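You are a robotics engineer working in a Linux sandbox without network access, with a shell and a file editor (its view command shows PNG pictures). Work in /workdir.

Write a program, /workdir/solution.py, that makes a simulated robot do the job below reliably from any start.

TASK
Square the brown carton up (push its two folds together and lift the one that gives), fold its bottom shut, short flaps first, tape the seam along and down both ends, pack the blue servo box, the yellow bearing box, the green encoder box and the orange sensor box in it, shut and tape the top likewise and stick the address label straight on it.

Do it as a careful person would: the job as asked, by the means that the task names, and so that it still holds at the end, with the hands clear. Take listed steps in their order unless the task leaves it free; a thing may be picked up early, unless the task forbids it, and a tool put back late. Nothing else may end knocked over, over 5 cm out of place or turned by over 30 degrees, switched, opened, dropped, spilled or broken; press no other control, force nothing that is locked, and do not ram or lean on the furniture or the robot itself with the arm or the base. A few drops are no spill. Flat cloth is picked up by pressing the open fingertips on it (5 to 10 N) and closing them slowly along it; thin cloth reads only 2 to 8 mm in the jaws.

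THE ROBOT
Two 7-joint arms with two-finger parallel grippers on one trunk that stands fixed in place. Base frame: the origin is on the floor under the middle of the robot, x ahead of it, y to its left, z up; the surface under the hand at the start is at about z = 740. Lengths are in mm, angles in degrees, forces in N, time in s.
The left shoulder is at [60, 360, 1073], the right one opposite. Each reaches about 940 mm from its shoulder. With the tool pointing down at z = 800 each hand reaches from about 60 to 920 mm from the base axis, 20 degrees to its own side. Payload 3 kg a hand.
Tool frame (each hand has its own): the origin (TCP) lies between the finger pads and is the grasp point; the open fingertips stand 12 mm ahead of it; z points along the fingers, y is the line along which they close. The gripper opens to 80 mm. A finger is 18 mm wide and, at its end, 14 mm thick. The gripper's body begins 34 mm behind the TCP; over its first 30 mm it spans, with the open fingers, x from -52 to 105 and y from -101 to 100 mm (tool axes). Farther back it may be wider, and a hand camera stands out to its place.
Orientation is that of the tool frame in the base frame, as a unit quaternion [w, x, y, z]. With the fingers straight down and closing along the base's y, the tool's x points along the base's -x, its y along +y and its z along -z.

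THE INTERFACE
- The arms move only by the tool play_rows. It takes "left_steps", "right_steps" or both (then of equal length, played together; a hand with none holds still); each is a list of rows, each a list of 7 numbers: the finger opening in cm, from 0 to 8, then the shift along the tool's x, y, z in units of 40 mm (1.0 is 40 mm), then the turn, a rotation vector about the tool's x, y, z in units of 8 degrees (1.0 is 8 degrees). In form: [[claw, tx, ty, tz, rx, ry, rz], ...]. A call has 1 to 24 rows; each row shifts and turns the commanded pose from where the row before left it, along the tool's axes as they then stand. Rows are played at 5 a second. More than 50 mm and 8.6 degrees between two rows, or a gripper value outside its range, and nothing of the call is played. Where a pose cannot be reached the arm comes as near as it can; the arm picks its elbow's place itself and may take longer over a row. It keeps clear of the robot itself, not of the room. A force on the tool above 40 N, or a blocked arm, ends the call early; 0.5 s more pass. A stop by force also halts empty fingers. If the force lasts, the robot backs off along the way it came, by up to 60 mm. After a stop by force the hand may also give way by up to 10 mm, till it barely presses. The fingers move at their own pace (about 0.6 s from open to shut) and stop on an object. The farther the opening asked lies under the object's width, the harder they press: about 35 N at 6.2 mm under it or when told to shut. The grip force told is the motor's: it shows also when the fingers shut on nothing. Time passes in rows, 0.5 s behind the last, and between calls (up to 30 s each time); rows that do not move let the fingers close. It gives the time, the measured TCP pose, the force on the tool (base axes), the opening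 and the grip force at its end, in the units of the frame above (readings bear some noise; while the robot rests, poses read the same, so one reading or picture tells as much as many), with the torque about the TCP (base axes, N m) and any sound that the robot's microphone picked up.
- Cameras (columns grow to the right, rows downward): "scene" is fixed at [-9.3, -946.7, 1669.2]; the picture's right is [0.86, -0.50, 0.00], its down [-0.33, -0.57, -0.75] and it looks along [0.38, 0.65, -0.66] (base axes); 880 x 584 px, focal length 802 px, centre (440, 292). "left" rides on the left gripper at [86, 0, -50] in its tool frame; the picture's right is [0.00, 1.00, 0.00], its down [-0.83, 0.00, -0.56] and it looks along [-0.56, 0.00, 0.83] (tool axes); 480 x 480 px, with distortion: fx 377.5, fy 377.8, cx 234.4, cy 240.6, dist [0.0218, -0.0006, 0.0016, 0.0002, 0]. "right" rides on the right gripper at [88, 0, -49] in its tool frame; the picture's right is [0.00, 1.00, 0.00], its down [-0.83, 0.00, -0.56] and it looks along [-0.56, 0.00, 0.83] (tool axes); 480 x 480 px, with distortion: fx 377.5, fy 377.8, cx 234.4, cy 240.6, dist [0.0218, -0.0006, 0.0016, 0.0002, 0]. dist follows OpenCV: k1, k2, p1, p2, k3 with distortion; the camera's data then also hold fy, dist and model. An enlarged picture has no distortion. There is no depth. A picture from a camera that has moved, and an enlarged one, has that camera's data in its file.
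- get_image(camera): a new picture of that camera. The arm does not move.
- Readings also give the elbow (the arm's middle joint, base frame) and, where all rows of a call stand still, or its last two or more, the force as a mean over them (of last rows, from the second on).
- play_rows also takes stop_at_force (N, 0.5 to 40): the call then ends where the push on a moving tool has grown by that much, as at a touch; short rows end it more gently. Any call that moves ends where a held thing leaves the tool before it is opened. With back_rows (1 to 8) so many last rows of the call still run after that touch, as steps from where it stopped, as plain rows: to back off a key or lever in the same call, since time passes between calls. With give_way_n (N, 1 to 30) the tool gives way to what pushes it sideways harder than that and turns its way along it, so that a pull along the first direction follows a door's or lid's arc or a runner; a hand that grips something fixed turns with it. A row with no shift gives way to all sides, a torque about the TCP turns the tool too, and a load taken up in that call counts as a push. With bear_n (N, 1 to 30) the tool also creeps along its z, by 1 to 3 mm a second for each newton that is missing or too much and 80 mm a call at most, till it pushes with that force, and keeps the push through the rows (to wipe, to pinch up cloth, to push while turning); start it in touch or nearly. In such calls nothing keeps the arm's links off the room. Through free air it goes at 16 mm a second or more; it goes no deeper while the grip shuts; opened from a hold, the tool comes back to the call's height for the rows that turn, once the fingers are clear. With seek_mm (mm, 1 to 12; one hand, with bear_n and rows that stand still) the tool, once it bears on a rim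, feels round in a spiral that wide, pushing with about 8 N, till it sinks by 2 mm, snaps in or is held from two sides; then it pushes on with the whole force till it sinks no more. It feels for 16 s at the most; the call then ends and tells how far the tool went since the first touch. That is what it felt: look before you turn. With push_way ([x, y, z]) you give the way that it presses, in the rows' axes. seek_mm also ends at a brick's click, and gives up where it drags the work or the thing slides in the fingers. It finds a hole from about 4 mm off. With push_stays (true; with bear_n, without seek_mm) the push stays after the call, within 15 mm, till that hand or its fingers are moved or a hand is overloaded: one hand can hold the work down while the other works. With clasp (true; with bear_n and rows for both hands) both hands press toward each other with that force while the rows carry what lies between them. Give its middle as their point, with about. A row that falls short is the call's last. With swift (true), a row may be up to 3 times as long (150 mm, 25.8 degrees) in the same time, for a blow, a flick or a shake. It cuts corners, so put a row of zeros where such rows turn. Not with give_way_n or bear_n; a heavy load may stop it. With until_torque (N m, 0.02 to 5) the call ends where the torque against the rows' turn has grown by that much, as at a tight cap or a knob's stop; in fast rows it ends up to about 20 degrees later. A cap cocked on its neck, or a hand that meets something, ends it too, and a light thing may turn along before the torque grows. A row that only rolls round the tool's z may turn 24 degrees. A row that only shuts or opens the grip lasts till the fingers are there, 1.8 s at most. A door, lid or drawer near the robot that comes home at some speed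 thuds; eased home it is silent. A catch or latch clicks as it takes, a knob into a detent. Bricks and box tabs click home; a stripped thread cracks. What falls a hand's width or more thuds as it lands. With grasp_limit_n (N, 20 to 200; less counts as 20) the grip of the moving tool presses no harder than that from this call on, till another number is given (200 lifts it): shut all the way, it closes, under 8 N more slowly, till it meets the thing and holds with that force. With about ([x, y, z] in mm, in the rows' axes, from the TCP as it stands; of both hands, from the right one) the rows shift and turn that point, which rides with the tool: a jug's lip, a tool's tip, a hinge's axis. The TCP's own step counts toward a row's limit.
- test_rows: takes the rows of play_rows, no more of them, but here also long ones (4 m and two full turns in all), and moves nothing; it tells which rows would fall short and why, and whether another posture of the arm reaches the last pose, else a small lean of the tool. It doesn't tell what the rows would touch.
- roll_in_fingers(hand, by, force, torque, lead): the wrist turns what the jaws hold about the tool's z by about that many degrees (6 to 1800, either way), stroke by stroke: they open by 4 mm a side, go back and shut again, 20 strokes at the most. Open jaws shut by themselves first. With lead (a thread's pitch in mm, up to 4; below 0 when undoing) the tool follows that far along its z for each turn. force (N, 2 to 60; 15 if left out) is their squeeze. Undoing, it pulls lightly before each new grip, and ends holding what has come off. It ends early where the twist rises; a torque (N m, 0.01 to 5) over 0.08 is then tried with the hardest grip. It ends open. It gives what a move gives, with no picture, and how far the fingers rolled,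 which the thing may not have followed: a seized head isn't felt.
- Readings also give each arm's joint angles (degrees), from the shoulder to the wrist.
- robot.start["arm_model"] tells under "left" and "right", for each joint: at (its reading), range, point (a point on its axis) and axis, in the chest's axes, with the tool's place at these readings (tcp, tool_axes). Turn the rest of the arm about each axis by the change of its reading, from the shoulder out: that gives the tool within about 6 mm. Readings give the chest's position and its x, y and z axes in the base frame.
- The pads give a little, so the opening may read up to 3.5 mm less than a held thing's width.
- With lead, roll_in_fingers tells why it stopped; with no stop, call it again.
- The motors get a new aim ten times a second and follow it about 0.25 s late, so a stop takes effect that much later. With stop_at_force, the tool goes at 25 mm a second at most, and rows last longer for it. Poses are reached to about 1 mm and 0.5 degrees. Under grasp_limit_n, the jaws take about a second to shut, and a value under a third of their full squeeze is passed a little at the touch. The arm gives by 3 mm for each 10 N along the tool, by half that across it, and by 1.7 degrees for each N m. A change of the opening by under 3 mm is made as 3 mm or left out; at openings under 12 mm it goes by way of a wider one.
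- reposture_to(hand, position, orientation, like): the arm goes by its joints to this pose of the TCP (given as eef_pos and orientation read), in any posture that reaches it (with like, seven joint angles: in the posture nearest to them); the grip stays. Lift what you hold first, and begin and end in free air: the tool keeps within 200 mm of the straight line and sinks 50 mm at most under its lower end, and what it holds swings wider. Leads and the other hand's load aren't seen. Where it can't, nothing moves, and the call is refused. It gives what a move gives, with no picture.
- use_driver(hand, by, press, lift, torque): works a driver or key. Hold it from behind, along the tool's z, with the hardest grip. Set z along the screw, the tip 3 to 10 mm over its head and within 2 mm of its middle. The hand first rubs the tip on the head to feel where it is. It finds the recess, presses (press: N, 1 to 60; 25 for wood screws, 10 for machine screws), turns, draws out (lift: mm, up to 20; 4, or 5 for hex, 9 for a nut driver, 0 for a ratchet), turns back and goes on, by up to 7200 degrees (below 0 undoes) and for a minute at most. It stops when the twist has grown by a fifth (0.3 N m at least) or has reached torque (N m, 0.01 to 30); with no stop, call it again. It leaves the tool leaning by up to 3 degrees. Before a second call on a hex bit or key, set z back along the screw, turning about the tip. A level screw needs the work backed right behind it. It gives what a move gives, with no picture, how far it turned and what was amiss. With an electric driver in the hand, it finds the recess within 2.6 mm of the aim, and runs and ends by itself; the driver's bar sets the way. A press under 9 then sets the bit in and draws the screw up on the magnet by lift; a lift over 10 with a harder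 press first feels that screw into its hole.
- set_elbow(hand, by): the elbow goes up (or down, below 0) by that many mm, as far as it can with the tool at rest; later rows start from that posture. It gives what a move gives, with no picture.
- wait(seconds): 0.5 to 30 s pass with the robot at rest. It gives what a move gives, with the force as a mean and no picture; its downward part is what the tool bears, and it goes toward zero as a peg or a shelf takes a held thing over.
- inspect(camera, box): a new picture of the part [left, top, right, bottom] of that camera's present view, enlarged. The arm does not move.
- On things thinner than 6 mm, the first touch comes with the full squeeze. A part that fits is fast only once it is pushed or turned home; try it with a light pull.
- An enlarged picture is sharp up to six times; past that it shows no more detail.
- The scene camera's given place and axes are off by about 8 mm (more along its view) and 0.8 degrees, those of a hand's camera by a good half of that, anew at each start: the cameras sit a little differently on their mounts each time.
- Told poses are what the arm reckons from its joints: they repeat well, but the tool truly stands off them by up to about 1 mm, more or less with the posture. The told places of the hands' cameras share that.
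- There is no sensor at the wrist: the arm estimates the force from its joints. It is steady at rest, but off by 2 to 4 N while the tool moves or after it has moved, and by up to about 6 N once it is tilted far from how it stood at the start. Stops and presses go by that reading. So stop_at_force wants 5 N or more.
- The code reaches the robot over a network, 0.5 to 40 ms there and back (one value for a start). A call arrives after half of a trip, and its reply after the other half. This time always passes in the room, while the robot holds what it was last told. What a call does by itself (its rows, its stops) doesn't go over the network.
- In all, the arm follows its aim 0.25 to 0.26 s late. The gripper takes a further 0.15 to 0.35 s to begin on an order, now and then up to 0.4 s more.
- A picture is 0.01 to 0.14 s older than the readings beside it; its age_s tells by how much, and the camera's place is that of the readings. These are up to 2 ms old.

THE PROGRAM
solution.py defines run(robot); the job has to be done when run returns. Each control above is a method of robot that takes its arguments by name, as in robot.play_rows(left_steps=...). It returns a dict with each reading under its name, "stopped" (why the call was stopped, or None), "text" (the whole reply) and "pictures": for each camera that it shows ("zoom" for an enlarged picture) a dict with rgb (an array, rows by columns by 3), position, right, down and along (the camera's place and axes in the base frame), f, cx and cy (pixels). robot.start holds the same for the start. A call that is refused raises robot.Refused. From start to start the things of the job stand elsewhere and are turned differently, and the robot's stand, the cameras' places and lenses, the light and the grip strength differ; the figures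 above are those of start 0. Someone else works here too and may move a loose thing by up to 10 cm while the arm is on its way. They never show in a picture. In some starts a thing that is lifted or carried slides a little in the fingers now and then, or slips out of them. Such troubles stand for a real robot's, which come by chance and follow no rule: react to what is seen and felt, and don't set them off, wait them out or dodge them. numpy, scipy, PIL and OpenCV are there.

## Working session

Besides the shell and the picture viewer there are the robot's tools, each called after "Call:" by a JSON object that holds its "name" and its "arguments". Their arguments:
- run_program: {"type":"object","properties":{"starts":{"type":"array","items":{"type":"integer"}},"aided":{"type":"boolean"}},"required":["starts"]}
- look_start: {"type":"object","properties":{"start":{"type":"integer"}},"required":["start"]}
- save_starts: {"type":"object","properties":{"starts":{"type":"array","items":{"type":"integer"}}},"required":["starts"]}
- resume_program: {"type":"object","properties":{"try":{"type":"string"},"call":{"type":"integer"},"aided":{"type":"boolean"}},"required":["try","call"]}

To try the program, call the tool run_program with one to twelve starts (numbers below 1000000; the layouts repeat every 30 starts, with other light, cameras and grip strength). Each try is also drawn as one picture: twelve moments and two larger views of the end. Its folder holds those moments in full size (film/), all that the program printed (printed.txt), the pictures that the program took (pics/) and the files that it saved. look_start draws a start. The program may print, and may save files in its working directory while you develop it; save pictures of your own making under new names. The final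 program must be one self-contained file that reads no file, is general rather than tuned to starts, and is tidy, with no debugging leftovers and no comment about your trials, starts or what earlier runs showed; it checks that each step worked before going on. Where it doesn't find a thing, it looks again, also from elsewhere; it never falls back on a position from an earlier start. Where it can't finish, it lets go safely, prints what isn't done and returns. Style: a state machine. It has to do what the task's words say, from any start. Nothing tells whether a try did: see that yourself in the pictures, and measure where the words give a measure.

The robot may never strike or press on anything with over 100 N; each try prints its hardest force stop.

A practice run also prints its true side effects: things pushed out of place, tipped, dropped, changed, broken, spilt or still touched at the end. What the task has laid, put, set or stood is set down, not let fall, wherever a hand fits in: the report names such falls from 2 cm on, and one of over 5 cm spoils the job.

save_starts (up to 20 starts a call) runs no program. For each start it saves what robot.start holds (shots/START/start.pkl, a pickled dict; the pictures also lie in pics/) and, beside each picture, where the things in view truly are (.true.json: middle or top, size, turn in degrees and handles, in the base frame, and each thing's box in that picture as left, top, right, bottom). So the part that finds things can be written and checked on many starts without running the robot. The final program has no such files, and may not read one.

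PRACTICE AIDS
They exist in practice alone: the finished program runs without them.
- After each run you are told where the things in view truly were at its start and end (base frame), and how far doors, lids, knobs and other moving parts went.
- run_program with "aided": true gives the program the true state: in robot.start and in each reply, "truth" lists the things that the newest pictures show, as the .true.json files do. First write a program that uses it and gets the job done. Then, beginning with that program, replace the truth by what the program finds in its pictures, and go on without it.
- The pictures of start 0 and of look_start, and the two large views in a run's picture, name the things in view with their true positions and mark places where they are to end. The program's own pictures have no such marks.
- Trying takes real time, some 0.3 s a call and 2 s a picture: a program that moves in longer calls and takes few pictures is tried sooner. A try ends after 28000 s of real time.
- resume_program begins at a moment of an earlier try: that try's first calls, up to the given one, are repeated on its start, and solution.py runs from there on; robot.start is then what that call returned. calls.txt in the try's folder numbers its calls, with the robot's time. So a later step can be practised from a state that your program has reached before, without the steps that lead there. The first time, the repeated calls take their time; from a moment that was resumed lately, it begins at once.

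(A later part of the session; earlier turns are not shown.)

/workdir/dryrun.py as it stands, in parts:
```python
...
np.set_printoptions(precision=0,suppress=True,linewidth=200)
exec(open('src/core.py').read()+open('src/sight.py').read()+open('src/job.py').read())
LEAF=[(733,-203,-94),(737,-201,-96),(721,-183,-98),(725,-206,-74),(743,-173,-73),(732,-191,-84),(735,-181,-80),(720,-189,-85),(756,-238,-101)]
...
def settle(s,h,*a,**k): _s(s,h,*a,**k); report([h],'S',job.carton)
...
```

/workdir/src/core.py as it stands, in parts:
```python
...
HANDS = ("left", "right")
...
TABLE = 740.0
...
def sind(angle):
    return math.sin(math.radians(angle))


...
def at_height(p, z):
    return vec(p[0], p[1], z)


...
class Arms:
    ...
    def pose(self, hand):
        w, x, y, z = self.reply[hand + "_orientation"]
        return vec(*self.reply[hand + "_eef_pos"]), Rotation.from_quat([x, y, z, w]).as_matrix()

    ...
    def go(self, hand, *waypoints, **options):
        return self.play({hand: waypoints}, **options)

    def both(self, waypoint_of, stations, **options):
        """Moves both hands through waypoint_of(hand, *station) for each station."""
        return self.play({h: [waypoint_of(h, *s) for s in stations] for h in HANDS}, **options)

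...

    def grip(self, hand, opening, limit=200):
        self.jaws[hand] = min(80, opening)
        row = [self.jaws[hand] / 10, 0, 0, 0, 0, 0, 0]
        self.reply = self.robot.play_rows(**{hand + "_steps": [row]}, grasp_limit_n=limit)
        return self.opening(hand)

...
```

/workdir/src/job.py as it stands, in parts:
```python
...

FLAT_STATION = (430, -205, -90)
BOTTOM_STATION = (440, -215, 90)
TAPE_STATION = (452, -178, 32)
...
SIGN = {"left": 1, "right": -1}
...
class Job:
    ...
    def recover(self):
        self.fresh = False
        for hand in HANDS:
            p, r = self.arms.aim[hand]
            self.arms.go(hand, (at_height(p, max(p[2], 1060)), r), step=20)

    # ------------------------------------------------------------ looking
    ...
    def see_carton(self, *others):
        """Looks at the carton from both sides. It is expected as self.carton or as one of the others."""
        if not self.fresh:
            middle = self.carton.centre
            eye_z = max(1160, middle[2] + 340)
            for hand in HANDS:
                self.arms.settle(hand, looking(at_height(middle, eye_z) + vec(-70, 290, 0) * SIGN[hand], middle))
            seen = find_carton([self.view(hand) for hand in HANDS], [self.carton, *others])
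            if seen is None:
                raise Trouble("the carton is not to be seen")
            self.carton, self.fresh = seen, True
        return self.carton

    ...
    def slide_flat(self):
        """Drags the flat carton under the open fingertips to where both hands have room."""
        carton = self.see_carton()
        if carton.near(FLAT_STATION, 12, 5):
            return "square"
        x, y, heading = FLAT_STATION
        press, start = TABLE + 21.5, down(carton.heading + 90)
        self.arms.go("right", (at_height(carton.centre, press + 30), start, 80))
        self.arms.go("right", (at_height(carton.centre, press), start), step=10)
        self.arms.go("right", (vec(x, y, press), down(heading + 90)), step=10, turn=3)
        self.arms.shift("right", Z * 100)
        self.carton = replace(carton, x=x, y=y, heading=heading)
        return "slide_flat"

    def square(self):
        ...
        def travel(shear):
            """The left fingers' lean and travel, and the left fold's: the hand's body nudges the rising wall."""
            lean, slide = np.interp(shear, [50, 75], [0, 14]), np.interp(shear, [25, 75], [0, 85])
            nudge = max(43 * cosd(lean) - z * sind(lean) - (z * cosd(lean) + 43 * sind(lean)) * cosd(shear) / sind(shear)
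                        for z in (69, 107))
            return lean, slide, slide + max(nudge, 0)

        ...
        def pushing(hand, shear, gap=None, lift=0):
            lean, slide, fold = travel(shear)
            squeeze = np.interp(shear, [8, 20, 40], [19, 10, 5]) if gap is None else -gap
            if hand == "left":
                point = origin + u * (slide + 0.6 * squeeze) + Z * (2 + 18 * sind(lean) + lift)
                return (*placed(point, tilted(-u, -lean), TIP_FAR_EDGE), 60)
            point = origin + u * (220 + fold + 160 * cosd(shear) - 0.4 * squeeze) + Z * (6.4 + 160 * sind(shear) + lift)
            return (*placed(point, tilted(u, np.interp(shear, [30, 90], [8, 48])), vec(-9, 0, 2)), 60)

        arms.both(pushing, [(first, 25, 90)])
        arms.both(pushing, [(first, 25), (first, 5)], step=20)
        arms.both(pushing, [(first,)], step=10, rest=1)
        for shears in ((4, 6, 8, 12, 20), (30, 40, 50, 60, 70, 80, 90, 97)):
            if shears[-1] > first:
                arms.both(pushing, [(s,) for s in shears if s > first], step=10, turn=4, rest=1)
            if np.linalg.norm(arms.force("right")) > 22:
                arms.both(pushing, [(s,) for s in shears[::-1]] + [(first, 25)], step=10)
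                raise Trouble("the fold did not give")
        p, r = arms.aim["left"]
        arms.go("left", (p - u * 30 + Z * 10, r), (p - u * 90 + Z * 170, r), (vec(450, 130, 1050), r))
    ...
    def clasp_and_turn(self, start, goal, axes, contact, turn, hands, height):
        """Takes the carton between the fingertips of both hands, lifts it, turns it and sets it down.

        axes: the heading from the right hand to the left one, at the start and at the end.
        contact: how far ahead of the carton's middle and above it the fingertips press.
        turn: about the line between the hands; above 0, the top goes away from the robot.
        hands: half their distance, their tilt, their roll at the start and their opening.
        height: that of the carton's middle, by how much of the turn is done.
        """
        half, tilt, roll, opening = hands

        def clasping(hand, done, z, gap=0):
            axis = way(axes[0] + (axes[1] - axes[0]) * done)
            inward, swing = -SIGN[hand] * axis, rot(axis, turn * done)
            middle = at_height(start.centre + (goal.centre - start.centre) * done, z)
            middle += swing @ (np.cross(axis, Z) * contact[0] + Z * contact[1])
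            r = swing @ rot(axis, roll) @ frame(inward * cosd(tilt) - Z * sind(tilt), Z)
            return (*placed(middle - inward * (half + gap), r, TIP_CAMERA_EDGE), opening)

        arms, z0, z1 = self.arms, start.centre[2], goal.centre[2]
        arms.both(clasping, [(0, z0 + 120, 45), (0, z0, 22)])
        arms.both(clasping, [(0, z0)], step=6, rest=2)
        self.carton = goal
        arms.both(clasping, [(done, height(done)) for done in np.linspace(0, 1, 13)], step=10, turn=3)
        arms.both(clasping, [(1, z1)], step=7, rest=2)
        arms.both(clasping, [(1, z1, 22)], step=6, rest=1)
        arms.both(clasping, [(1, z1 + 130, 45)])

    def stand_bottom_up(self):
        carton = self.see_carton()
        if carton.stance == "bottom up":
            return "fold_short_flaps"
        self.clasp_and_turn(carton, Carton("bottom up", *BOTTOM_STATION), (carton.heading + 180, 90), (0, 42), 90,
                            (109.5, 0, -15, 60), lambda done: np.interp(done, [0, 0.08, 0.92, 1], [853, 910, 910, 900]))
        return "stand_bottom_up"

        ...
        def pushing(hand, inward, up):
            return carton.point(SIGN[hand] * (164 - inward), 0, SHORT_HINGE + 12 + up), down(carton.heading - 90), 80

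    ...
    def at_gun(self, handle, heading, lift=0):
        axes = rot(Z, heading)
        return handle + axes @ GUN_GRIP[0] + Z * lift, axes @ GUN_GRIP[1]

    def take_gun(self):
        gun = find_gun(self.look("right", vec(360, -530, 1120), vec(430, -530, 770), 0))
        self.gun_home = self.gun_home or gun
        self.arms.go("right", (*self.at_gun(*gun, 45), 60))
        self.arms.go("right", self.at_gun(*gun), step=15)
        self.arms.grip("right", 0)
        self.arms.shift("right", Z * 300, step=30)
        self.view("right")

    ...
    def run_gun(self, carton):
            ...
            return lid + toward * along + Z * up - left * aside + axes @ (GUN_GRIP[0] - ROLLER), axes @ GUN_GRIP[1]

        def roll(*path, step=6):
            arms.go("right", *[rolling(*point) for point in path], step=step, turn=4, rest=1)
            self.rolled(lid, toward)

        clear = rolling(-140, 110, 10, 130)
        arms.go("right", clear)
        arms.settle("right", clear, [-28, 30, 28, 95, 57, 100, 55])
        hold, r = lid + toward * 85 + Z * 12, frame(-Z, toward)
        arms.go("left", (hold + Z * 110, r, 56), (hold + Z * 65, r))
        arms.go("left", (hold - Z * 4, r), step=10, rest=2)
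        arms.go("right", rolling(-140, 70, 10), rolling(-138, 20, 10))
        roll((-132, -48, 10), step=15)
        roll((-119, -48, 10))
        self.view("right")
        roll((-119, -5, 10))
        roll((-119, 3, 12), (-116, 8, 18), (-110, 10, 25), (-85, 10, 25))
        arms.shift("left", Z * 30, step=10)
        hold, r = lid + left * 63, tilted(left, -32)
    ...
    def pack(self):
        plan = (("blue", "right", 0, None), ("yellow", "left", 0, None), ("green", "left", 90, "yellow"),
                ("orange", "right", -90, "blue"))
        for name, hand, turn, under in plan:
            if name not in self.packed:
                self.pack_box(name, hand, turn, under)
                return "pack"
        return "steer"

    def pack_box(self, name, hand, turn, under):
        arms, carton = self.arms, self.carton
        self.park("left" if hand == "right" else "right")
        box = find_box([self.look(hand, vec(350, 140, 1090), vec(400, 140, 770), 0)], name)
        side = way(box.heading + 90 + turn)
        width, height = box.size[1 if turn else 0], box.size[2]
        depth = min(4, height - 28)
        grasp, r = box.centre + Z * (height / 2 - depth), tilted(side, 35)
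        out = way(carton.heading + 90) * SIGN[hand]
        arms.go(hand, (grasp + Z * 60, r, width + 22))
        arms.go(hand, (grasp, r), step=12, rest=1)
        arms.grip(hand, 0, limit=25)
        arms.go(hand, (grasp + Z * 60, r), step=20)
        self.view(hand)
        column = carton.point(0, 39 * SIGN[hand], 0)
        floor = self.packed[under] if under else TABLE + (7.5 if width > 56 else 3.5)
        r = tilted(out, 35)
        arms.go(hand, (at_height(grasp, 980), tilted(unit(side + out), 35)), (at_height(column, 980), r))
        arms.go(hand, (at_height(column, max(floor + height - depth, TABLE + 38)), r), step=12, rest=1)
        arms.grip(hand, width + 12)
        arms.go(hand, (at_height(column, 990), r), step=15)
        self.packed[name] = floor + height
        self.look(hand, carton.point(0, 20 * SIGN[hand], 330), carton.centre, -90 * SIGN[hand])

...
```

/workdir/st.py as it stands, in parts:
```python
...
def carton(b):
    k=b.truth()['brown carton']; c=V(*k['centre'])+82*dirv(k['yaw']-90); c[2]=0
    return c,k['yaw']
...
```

```bash
cd /workdir && python3 - <<'P'
s=open('src/job.py').read()
def rep(a,b,n=1):
    global s
    assert s.count(a)>=1,a
    s=s.replace(a,b)
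rep('FLAT_STATION = (430, -205, -90)\nBOTTOM_STATION = (440, -215, 90)','FLAT_STATION = (440, -210, -90)\nBOTTOM_STATION = (440, -213, 90)')
rep('eye_z = max(1160, middle[2] + 340)','eye_z = max(1160, middle[2] + 350)')
# slide
rep('''        self.arms.go("right", (at_height(carton.centre, press + 30), start, 80))
        self.arms.go("right", (at_height(carton.centre, press), start), step=10)
''','''        self.arms.go("right", (at_height(carton.centre, press + 40), start, 80))
        self.arms.go("right", (at_height(carton.centre, press + 10), start), step=15)
        self.arms.go("right", (at_height(carton.centre, press), start), step=2.5)
''')
rep('press, start = TABLE + 21.5,','press, start = TABLE + 22,')
# square
rep('np.interp(shear, [25, 75], [0, 85])','np.interp(shear, [20, 70], [0, 95])')
rep('Z * (2 + 18 * sind(lean) + lift)','Z * (2.5 + 20 * sind(lean) + lift)')
rep('''        arms.both(pushing, [(first, 25, 90)])
        arms.both(pushing, [(first, 25), (first, 5)], step=20)
''','''        arms.settle("right", pushing("right", first, 25, 250), [-30, 0, 30, 150, 60, 40, -120])
        arms.both(pushing, [(first, 25, 70)])
        arms.both(pushing, [(first, 25, 12)], step=20)
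        arms.trim()
        arms.both(pushing, [(first, 5)], step=6)
''')
# clasp
rep('''        arms.both(clasping, [(0, z0 + 120, 45), (0, z0, 22)])
''','''        for hand in HANDS:
            arms.settle(hand, clasping(hand, 0, z0 + 190, 50), [0, 10, 10 * SIGN[hand], 135, 95 * SIGN[hand], 85, roll])
        arms.both(clasping, [(0, z0 + 60, 25), (0, z0, 14)])
''')
rep('''        arms.both(clasping, [(1, z1)], step=7, rest=2)
        arms.both(clasping, [(1, z1, 22)], step=6, rest=1)
        arms.both(clasping, [(1, z1 + 130, 45)])
''','''        arms.both(clasping, [(1, z1)], step=5, rest=2)
        arms.both(clasping, [(1, z1, 11)], step=5, rest=1)
        arms.both(clasping, [(1, z1 + 40, 13), (1, z1 + 180, 60)])
''')
rep('(0, 42), 90,\n                            (109.5, 0, -15, 60)','(-22, 48), 90,\n                            (109.5, 0, -15, 26)')
# gun
rep('''        self.arms.go("right", (*self.at_gun(*gun, 45), 60))
''','''        self.arms.settle("right", self.at_gun(*gun, 220), [-45, 0, 35, 150, 60, 40, -70])
        self.arms.go("right", (*self.at_gun(*gun, 45), 60))
''')
rep('[-28, 30, 28, 95, 57, 100, 55]','[-35, 30, 36, 95, 57, 100, 55]')
rep('''        arms.go("left", (hold + Z * 110, r, 56), (hold + Z * 65, r))
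''','''        arms.settle("left", (hold + Z * 150 + left * 60, r), [55, 25, -15, 105, 10, 55, 80])
        arms.go("left", (hold + Z * 110, r, 56), (hold + Z * 65, r))
''')
# pack
rep('''        plan = (("blue", "right", 0, None), ("yellow", "left", 0, None), ("green", "left", 90, "yellow"),
                ("orange", "right", -90, "blue"))''','''        plan = (("blue", "right", 0, None), ("yellow", "right", 0, "blue"), ("green", "left", 180, None),
                ("orange", "left", 180, "green"))''')
rep('box.size[1 if turn else 0]','box.size[1 if turn % 180 else 0]')
open('src/job.py','w').write(s)
s=open('src/core.py').read()
rep('''    def grip(self''','''    def trim(self):
        """Counts on from where the hands really stand. For free air, before a move that has to be exact."""
        for hand in HANDS:
            self.aim[hand] = (self.pose(hand)[0], self.aim[hand][1])

    def grip(self''')
open('src/core.py','w').write(s)
P
python3 dryrun.py
```

```text
== calibrate t=0
  look:404 r [ 484.  114. 1076.] q [23, 16, 23, 100, 15, 65, 110] lim=9
== slide_flat t=34
== square t=52
  square:482 l [440.   4. 766.] q [36, 30, 6, 131, -9, 20, -40] board=11 feed=-4
  square:484 l [440.  -8. 754.] q [37, 32, 6, 129, -10, 19, -39] board=0 feed=0
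  square:484 r [ 440. -411.  755.] q [-55, 28, 38, 148, -77, 25, -36] gun=6
  square:485 l [440. -22. 754.] q [38, 33, 6, 127, -9, 21, -38] board=0 feed=14
  square:485 r [ 440. -401.  755.] q [-54, 28, 38, 148, -77, 25, -35] gun=6
  square:488 l [440. -17. 754.] q [37, 33, 6, 127, -10, 20, -38] board=0
  square:488 r [ 440. -395.  804.] q [-60, 17, 47, 154, -59, 24, -48] gun=12
  square:488 l [ 440. -106.  757.] q [32, 40, 17, 120, -4, 11, -42] board=-8
  square:488 r [ 440. -353.  913.] q [-67, -14, 86, 151, -39, 54, -43]  DRIFT
  square:493 l [ 450.  130. 1050.] q [1, -20, 25, 142, 27, 52, -81] board=-13
  square:499 r [ 440. -266.  865.] q [-84, -26, 116, 144, -22, 52, -43]  DRIFT
  square:501 r [ 440. -375.  916.] q [-66, -18, 82, 153, -39, 50, -46]  DRIFT
  square:502 r [ 440. -390.  976.] q [-48, -26, 62, 153, -31, 53, -59]  DRIFT
== stand_bottom_up t=88
  clasp_and_turn:531 r [ 420. -395.  862.] q [-19, 33, -16, 132, 60, 106, -6] gun=12
  clasp_and_turn:532 r [ 420. -381.  862.] q [-18, 33, -15, 133, 61, 104, -6] gun=12
  clasp_and_turn:534 l [479. -92. 920.] q [5, 31, 28, 126, 113, 66, 92] feed=14
  clasp_and_turn:535 l [479. -92. 891.] q [6, 36, 27, 124, 112, 66, 89] board=10 feed=2
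  clasp_and_turn:535 r [ 479. -334.  891.] q [-10, 30, -14, 131, 70, 104, 91] gun=2
  clasp_and_turn:536 l [479. -80. 891.] q [5, 35, 27, 125, 111, 67, 89] board=5 feed=-8
  clasp_and_turn:536 r [ 479. -346.  891.] q [-11, 31, -15, 130, 69, 105, 91] gun=-4
  clasp_and_turn:537 l [ 479.  -32. 1071.] q [-3, 4, 30, 137, 110, 72, 111] lim=7
  clasp_and_turn:537 r [ 479. -394. 1071.] q [-14, 8, -20, 131, 65, 113, 110] lim=8
== fold_short_flaps t=121
== steer t=143
== fold_long_flaps t=157
== tape t=174
  take_gun:697 r [ 380. -532.  814.] q [-61, 8, 37, 165, 32, 0, -62] lim=8
  take_gun:698 r [ 380. -532.  769.] q [-56, 21, 30, 162, 29, -10, -62] lim=9 gun=3
  take_gun:700 r [ 380. -532. 1069.] q [-64, -44, 31, 155, 32, 61, -59] lim=8 gun=3
  roll:721 r [ 479. -161. 1130.] q [-35, 3, 35, 125, 64, 105, 22] arms=1
  run_gun:737 l [ 380. -223.  962.] q [66, 26, -6, 98, 3, 55, 91] arms=-2
  run_gun:739 l [ 419. -126.  954.] q [48, 12, 7, 136, 15, 1, -18] arms=8
  put_gun:705 r [ 380. -532.  799.] q [-32, 12, 14, 159, 65, 1, -89] lim=9
  put_gun:706 r [ 380. -532.  770.] q [-41, 21, 24, 152, 88, -4, -113] gun=3
  put_gun:708 r [ 380. -532. 1020.] q [-34, -34, 4, 161, 12, 45, -43] lim=7 gun=3
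== stand_upright t=253
  clasp_and_turn:530 Sr [ 547. -286. 1074.] q [-20, 30, 11, 96, 48, 125, 112] lim=6
  clasp_and_turn:531 l [416. -76. 884.] q [19, 24, 22, 143, 151, 70, 69] board=2
  clasp_and_turn:531 r [ 528. -255.  884.] q [-16, 46, 10, 99, 42, 110, 99] leaf=-35
  clasp_and_turn:532 l [423. -88. 884.] q [19, 26, 23, 140, 152, 68, 69] board=2
  clasp_and_turn:532 r [ 521. -243.  884.] q [-15, 45, 10, 101, 43, 108, 99] leaf=-32
  clasp_and_turn:534 l [ 417. -113.  890.] q [26, 25, 16, 133, 128, 61, -6] board=9
  clasp_and_turn:534 r [ 417. -297.  890.] q [-29, 16, 8, 149, 69, 84, -5] leaf=-23
  clasp_and_turn:530 Sl [ 454.  -63. 1067.] q [10, 6, 20, 133, 102, 72, 110] lim=8
  clasp_and_turn:531 l [454. -99. 877.] q [15, 35, 19, 123, 105, 69, 90] board=11 feed=11
  clasp_and_turn:534 r [ 417. -297.  829.] q [-14, 28, -7, 144, 73, 86, -13] gun=7
  clasp_and_turn:535 l [ 417. -113.  816.] q [24, 37, 16, 128, 127, 63, -14] board=2
  clasp_and_turn:535 r [ 417. -297.  816.] q [-14, 30, -6, 143, 74, 86, -14] gun=-5
  clasp_and_turn:536 l [ 417. -102.  816.] q [23, 37, 16, 129, 126, 64, -14] board=2
  clasp_and_turn:536 r [ 417. -308.  816.] q [-15, 30, -7, 142, 72, 86, -14] gun=-5
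== spread_long_flaps t=315
== pack t=330
  pack_box:775 r [431.  84. 777.] q [35, 35, 18, 121, -90, 36, -48] board=8
  pack_box:777 r [431.  84. 837.] q [33, 27, 20, 125, -82, 36, -56] board=8
  pack_box:775 l [350. 181. 779.] q [15, 20, 10, 143, 13, 50, 12] board=10
  pack_box:777 l [350. 181. 839.] q [15, 10, 10, 145, 14, 59, 13] board=10
  look:404 l [ 440. -248. 1044.] q [65, 61, -12, 25, -1, 113, -33]  ERR 5
  look:404 l [ 420.  140. 1018.] q [16, 99, -2, 6, 71, 173, 86] lim=0 leaf=-43 board=13 feed=8 carton=-99 ERR 122
  pack_box:774 l [346.  87. 841.] q [18, 99, -4, 6, 78, 164, 91] lim=0 leaf=-10 feed=6 ERR 184
  pack_box:775 l [346.  87. 781.] q [12, 99, -7, 6, 77, 160, 86] lim=0 leaf=5 feed=8 ERR 234
  pack_box:777 l [346.  87. 841.] q [16, 99, -5, 6, 79, 163, 91] lim=0 leaf=10 feed=8 ERR 192
  pack_box:782 l [ 440. -166.  980.] q [48, 90, -49, 6, 37, 143, -28] lim=0 leaf=-47 feed=-26 ERR 182
  pack_box:783 l [ 440. -166.  814.] q [45, 99, -44, 6, 32, 134, -23] lim=0 leaf=-35 board=13 feed=-53 table=3 ERR 191
  pack_box:785 l [ 440. -166.  990.] q [52, 89, -42, 6, 26, 143, -32] lim=0 leaf=-17 feed=-12 table=2 ERR 162
  look:404 l [ 440. -248. 1044.] q [66, 62, -17, 25, 3, 113, -34] lim=0 carton=20 ERR 5
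== steer t=430
== fold_short_flaps t=448
== fold_long_flaps t=493
== tape t=512
  take_gun:697 r [ 380. -532.  814.] q [-61, 8, 37, 165, 32, 0, -62] lim=8
  take_gun:698 r [ 380. -532.  769.] q [-56, 21, 30, 162, 29, -10, -62] lim=9 gun=3
  take_gun:700 r [ 380. -532. 1069.] q [-64, -44, 31, 155, 32, 61, -59] lim=8 gun=3
  roll:721 r [ 479. -161. 1051.] q [-33, 11, 35, 127, 60, 97, 16] arms=1
  run_gun:737 l [ 380. -223.  884.] q [67, 33, -6, 100, 5, 47, 90] arms=-2
  run_gun:739 l [ 419. -126.  875.] q [46, 24, 2, 133, -30, -10, 20] arms=8
  run_gun:748 l [366. -41. 996.] q [-82, 12, 128, 153, -30, 4, 16]  DRIFT
  put_gun:705 r [ 380. -532.  799.] q [-33, 12, 15, 159, 65, 1, -89] lim=9
  put_gun:706 r [ 380. -532.  770.] q [-43, 21, 25, 152, 87, -5, -112] gun=3
  put_gun:708 r [ 380. -532. 1020.] q [-34, -34, 5, 161, 12, 45, -43] lim=7 gun=3
== label t=592
  label:804 r [524. 110. 828.] q [35, 37, 16, 111, -99, 42, 40] board=-6
  label:806 r [494. 110. 915.] q [34, 24, 20, 118, -89, 42, 33] board=-6
  label:818 r [ 455. -239.  920.] q [33, -11, -15, 165, 17, 7, -120] lim=9
t=635
```

```bash
cd /workdir && ls && wc -l src/* && cat src/core.py
```

```text
__pycache__
base0.py
cal
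cam.py
dev.py
dry.py
dryrun.py
exp.py
f.png
k1.py
k2.py
k3.py
k4.py
kin.py
last.sh
lc.sh
lg.sh
lm.sh
ls.sh
m.png
m0.png
m1.png
m2.png
m3.png
mk.sh
mont.py
off.py
old
pics
runs
shots
solution.py
src
st.py
start0
t1.py
t2.py
tab.py
tab.txt
tab2.py
tab3.py
  215 src/core.py
   40 src/devhead.py
   57 src/devtail.py
   21 src/exp.py
  489 src/job.py
  126 src/sight.py
  948 total
"""Squares up a carton, tapes its bottom, packs four boxes, tapes its top and labels it.

Lengths are in mm and angles in degrees, in the robot's base frame. A pose is a pair of a
position and a rotation matrix; a waypoint is a pose, with an opening of the jaws or without.
"""
import math
from dataclasses import dataclass, replace

import cv2
import numpy as np
from scipy.optimize import least_squares
from scipy.spatial.transform import Rotation

HANDS = ("left", "right")
X, Y, Z = np.eye(3)
TABLE = 740.0


class Trouble(Exception):
    """A step did not go as it should."""


class Slipped(Trouble):
    """A thing has left the fingers."""


# ---------------------------------------------------------------- geometry

def vec(*parts):
    return np.array(parts, float)


def unit(v):
    return np.asarray(v, float) / np.linalg.norm(v)


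def sind(angle):
    return math.sin(math.radians(angle))


def cosd(angle):
    return math.cos(math.radians(angle))


def way(heading):
    """The level unit vector of a heading."""
    return vec(cosd(heading), sind(heading), 0)


def heading_of(v):
    return math.degrees(math.atan2(v[1], v[0]))


def wrap(angle, period=360):
    return (angle + period / 2) % period - period / 2


def at_height(p, z):
    return vec(p[0], p[1], z)


def rot(axis, angle):
    return Rotation.from_rotvec(unit(axis) * math.radians(angle)).as_matrix()


def turn_between(a, b):
    """The rotation vector from orientation a to b, in the axes of a."""
    return np.degrees(Rotation.from_matrix(a.T @ b).as_rotvec())


def frame(z, x):
    """The orientation with this z axis whose x axis lies nearest to x."""
    z = unit(z)
    x = unit(x - z * (x @ z))
    return np.column_stack([x, np.cross(z, x), z])


def down(yaw):
    """Fingers straight down, the camera looking out toward this heading."""
    return frame(-Z, -way(yaw))


def tilted(side, tilt):
    """Fingers down, the camera on this side, the fingers swung toward that side by tilt."""
    return frame(side * sind(tilt) - Z * cosd(tilt), side)


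def placed(point, orientation, tool_point):
    """The pose that brings a point of the tool onto a point of the room."""
    return point - orientation @ tool_point, orientation


TIP = vec(0, 0, 12)
TIP_CAMERA_EDGE = vec(9, 0, 12)
TIP_FAR_EDGE = vec(-9, 0, 12)
CAMERA_SEAT = vec(87, 0, -50)
CAMERA_AXES = np.column_stack([[0, 1, 0], unit([-0.83, 0, -0.56]), unit([-0.56, 0, 0.83])])


def looking(eye, target, yaw=None):
    """The pose whose camera is at eye and sees the target clear of the fingers."""
    along = unit(target - eye)
    ahead = along * vec(1, 1, 0) if yaw is None else way(yaw)
    lower = unit(ahead - along * (ahead @ along))
    camera = np.column_stack([np.cross(lower, along), lower, along]) @ rot(X, -9)
    return placed(eye, camera @ CAMERA_AXES.T, CAMERA_SEAT)


# ---------------------------------------------------------------- arms

class Arms:
    """Moves the hands by poses, and raises Trouble where a move doesn't come off."""

    HOME = {"left": [12, -7, 5, 135, 1, 51, 16], "right": [1, -7, 3, 129, 0, 58, 4]}

    def __init__(self, robot):
        self.robot = robot
        self.reply = robot.start
        self.aim = {hand: self.pose(hand) for hand in HANDS}
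        self.jaws = {hand: min(80, self.opening(hand)) for hand in HANDS}
        self.heard = ""

    def pose(self, hand):
        w, x, y, z = self.reply[hand + "_orientation"]
        return vec(*self.reply[hand + "_eef_pos"]), Rotation.from_quat([x, y, z, w]).as_matrix()

    def force(self, hand):
        return vec(*self.reply[hand + "_wrist_force"])

    def torque(self, hand):
        return vec(*self.reply[hand + "_wrist_torque"])

    def opening(self, hand):
        return float(self.reply[hand + "_opening"])

    def rows(self, paths, step, turn):
        """Cuts the hands' waypoints into rows that keep pace with each other."""
        rows = {hand: [] for hand in paths}
        for waypoints in zip(*paths.values()):
            legs = {}
            for hand, (p, r, *jaws) in zip(paths, waypoints):
                p0, r0 = self.aim[hand]
                legs[hand] = (p - p0, turn_between(r0, r), r0)
                self.aim[hand] = (p, r)
                self.jaws[hand] = min(80, jaws[0]) if jaws else self.jaws[hand]
            count = math.ceil(max(max(np.linalg.norm(shift) / step, np.linalg.norm(swing) / turn, 0.1)
                                  for shift, swing, _ in legs.values()) - 1e-6)
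            for hand, (shift, swing, r) in legs.items():
                each = Rotation.from_rotvec(np.radians(swing) / count).as_matrix()
                for _ in range(count):
                    rows[hand].append([self.jaws[hand] / 10, *(r.T @ shift / count / 40), *(swing / count / 8)])
                    r = r @ each
        return rows

    def play(self, paths, step=45, turn=8, rest=0, **options):
        """Moves the hands through their waypoints. Tells whether stop_at_force met something."""
        rows = self.rows(paths, step, turn)
        for hand in paths:
            rows[hand] += [[self.jaws[hand] / 10, 0, 0, 0, 0, 0, 0]] * rest
        for first in range(0, len(rows[hand]), 24):
            steps = {h + "_steps": np.array(rows[h][first:first + 24], float).tolist() for h in paths}
            self.reply = self.robot.play_rows(**steps, **options)
            self.heard += str(self.reply.get("heard", ""))
            short = [f"{key}: {text}" for key, text in self.reply.items() if "out of reach" in key]
            stopped = self.reply["stopped"]
            if stopped or short:
                for h in paths:
                    self.aim[h] = self.pose(h)
                if short:
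                    raise Trouble(short[0])
                if "stop_at_force" in options and "force" in stopped:
                    return True
                raise Trouble(stopped)
        return False

    def go(self, hand, *waypoints, **options):
        return self.play({hand: waypoints}, **options)

    def both(self, waypoint_of, stations, **options):
        """Moves both hands through waypoint_of(hand, *station) for each station."""
        return self.play({h: [waypoint_of(h, *s) for s in stations] for h in HANDS}, **options)

    def shift(self, hand, by, **options):
        p, r = self.aim[hand]
        return self.go(hand, (p + by, r), **options)

    def trim(self):
        """Counts on from where the hands really stand. For free air, before a move that has to be exact."""
        for hand in HANDS:
            self.aim[hand] = (self.pose(hand)[0], self.aim[hand][1])

    def grip(self, hand, opening, limit=200):
        self.jaws[hand] = min(80, opening)
        row = [self.jaws[hand] / 10, 0, 0, 0, 0, 0, 0]
        self.reply = self.robot.play_rows(**{hand + "_steps": [row]}, grasp_limit_n=limit)
        return self.opening(hand)

    def wait(self, seconds):
        self.reply = self.robot.wait(seconds=seconds)

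    def settle(self, hand, pose, like=None):
        """Goes by the joints to a pose in free air, in the posture nearest to like."""
        x, y, z, w = Rotation.from_matrix(pose[1]).as_quat().tolist()
        try:
            self.reply = self.robot.reposture_to(hand=hand, position=pose[0].tolist(), orientation=[w, x, y, z],
                                                 like=[float(q) for q in like or self.HOME[hand]])
        except self.robot.Refused as refusal:
            raise Trouble(str(refusal)) from None
        self.aim[hand] = self.pose(hand) if self.reply["stopped"] else pose[:2]
        if self.reply["stopped"]:
            raise Trouble(self.reply["stopped"])

    def picture(self, hand):
        return self.robot.get_image(camera=hand)["pictures"][hand]
```

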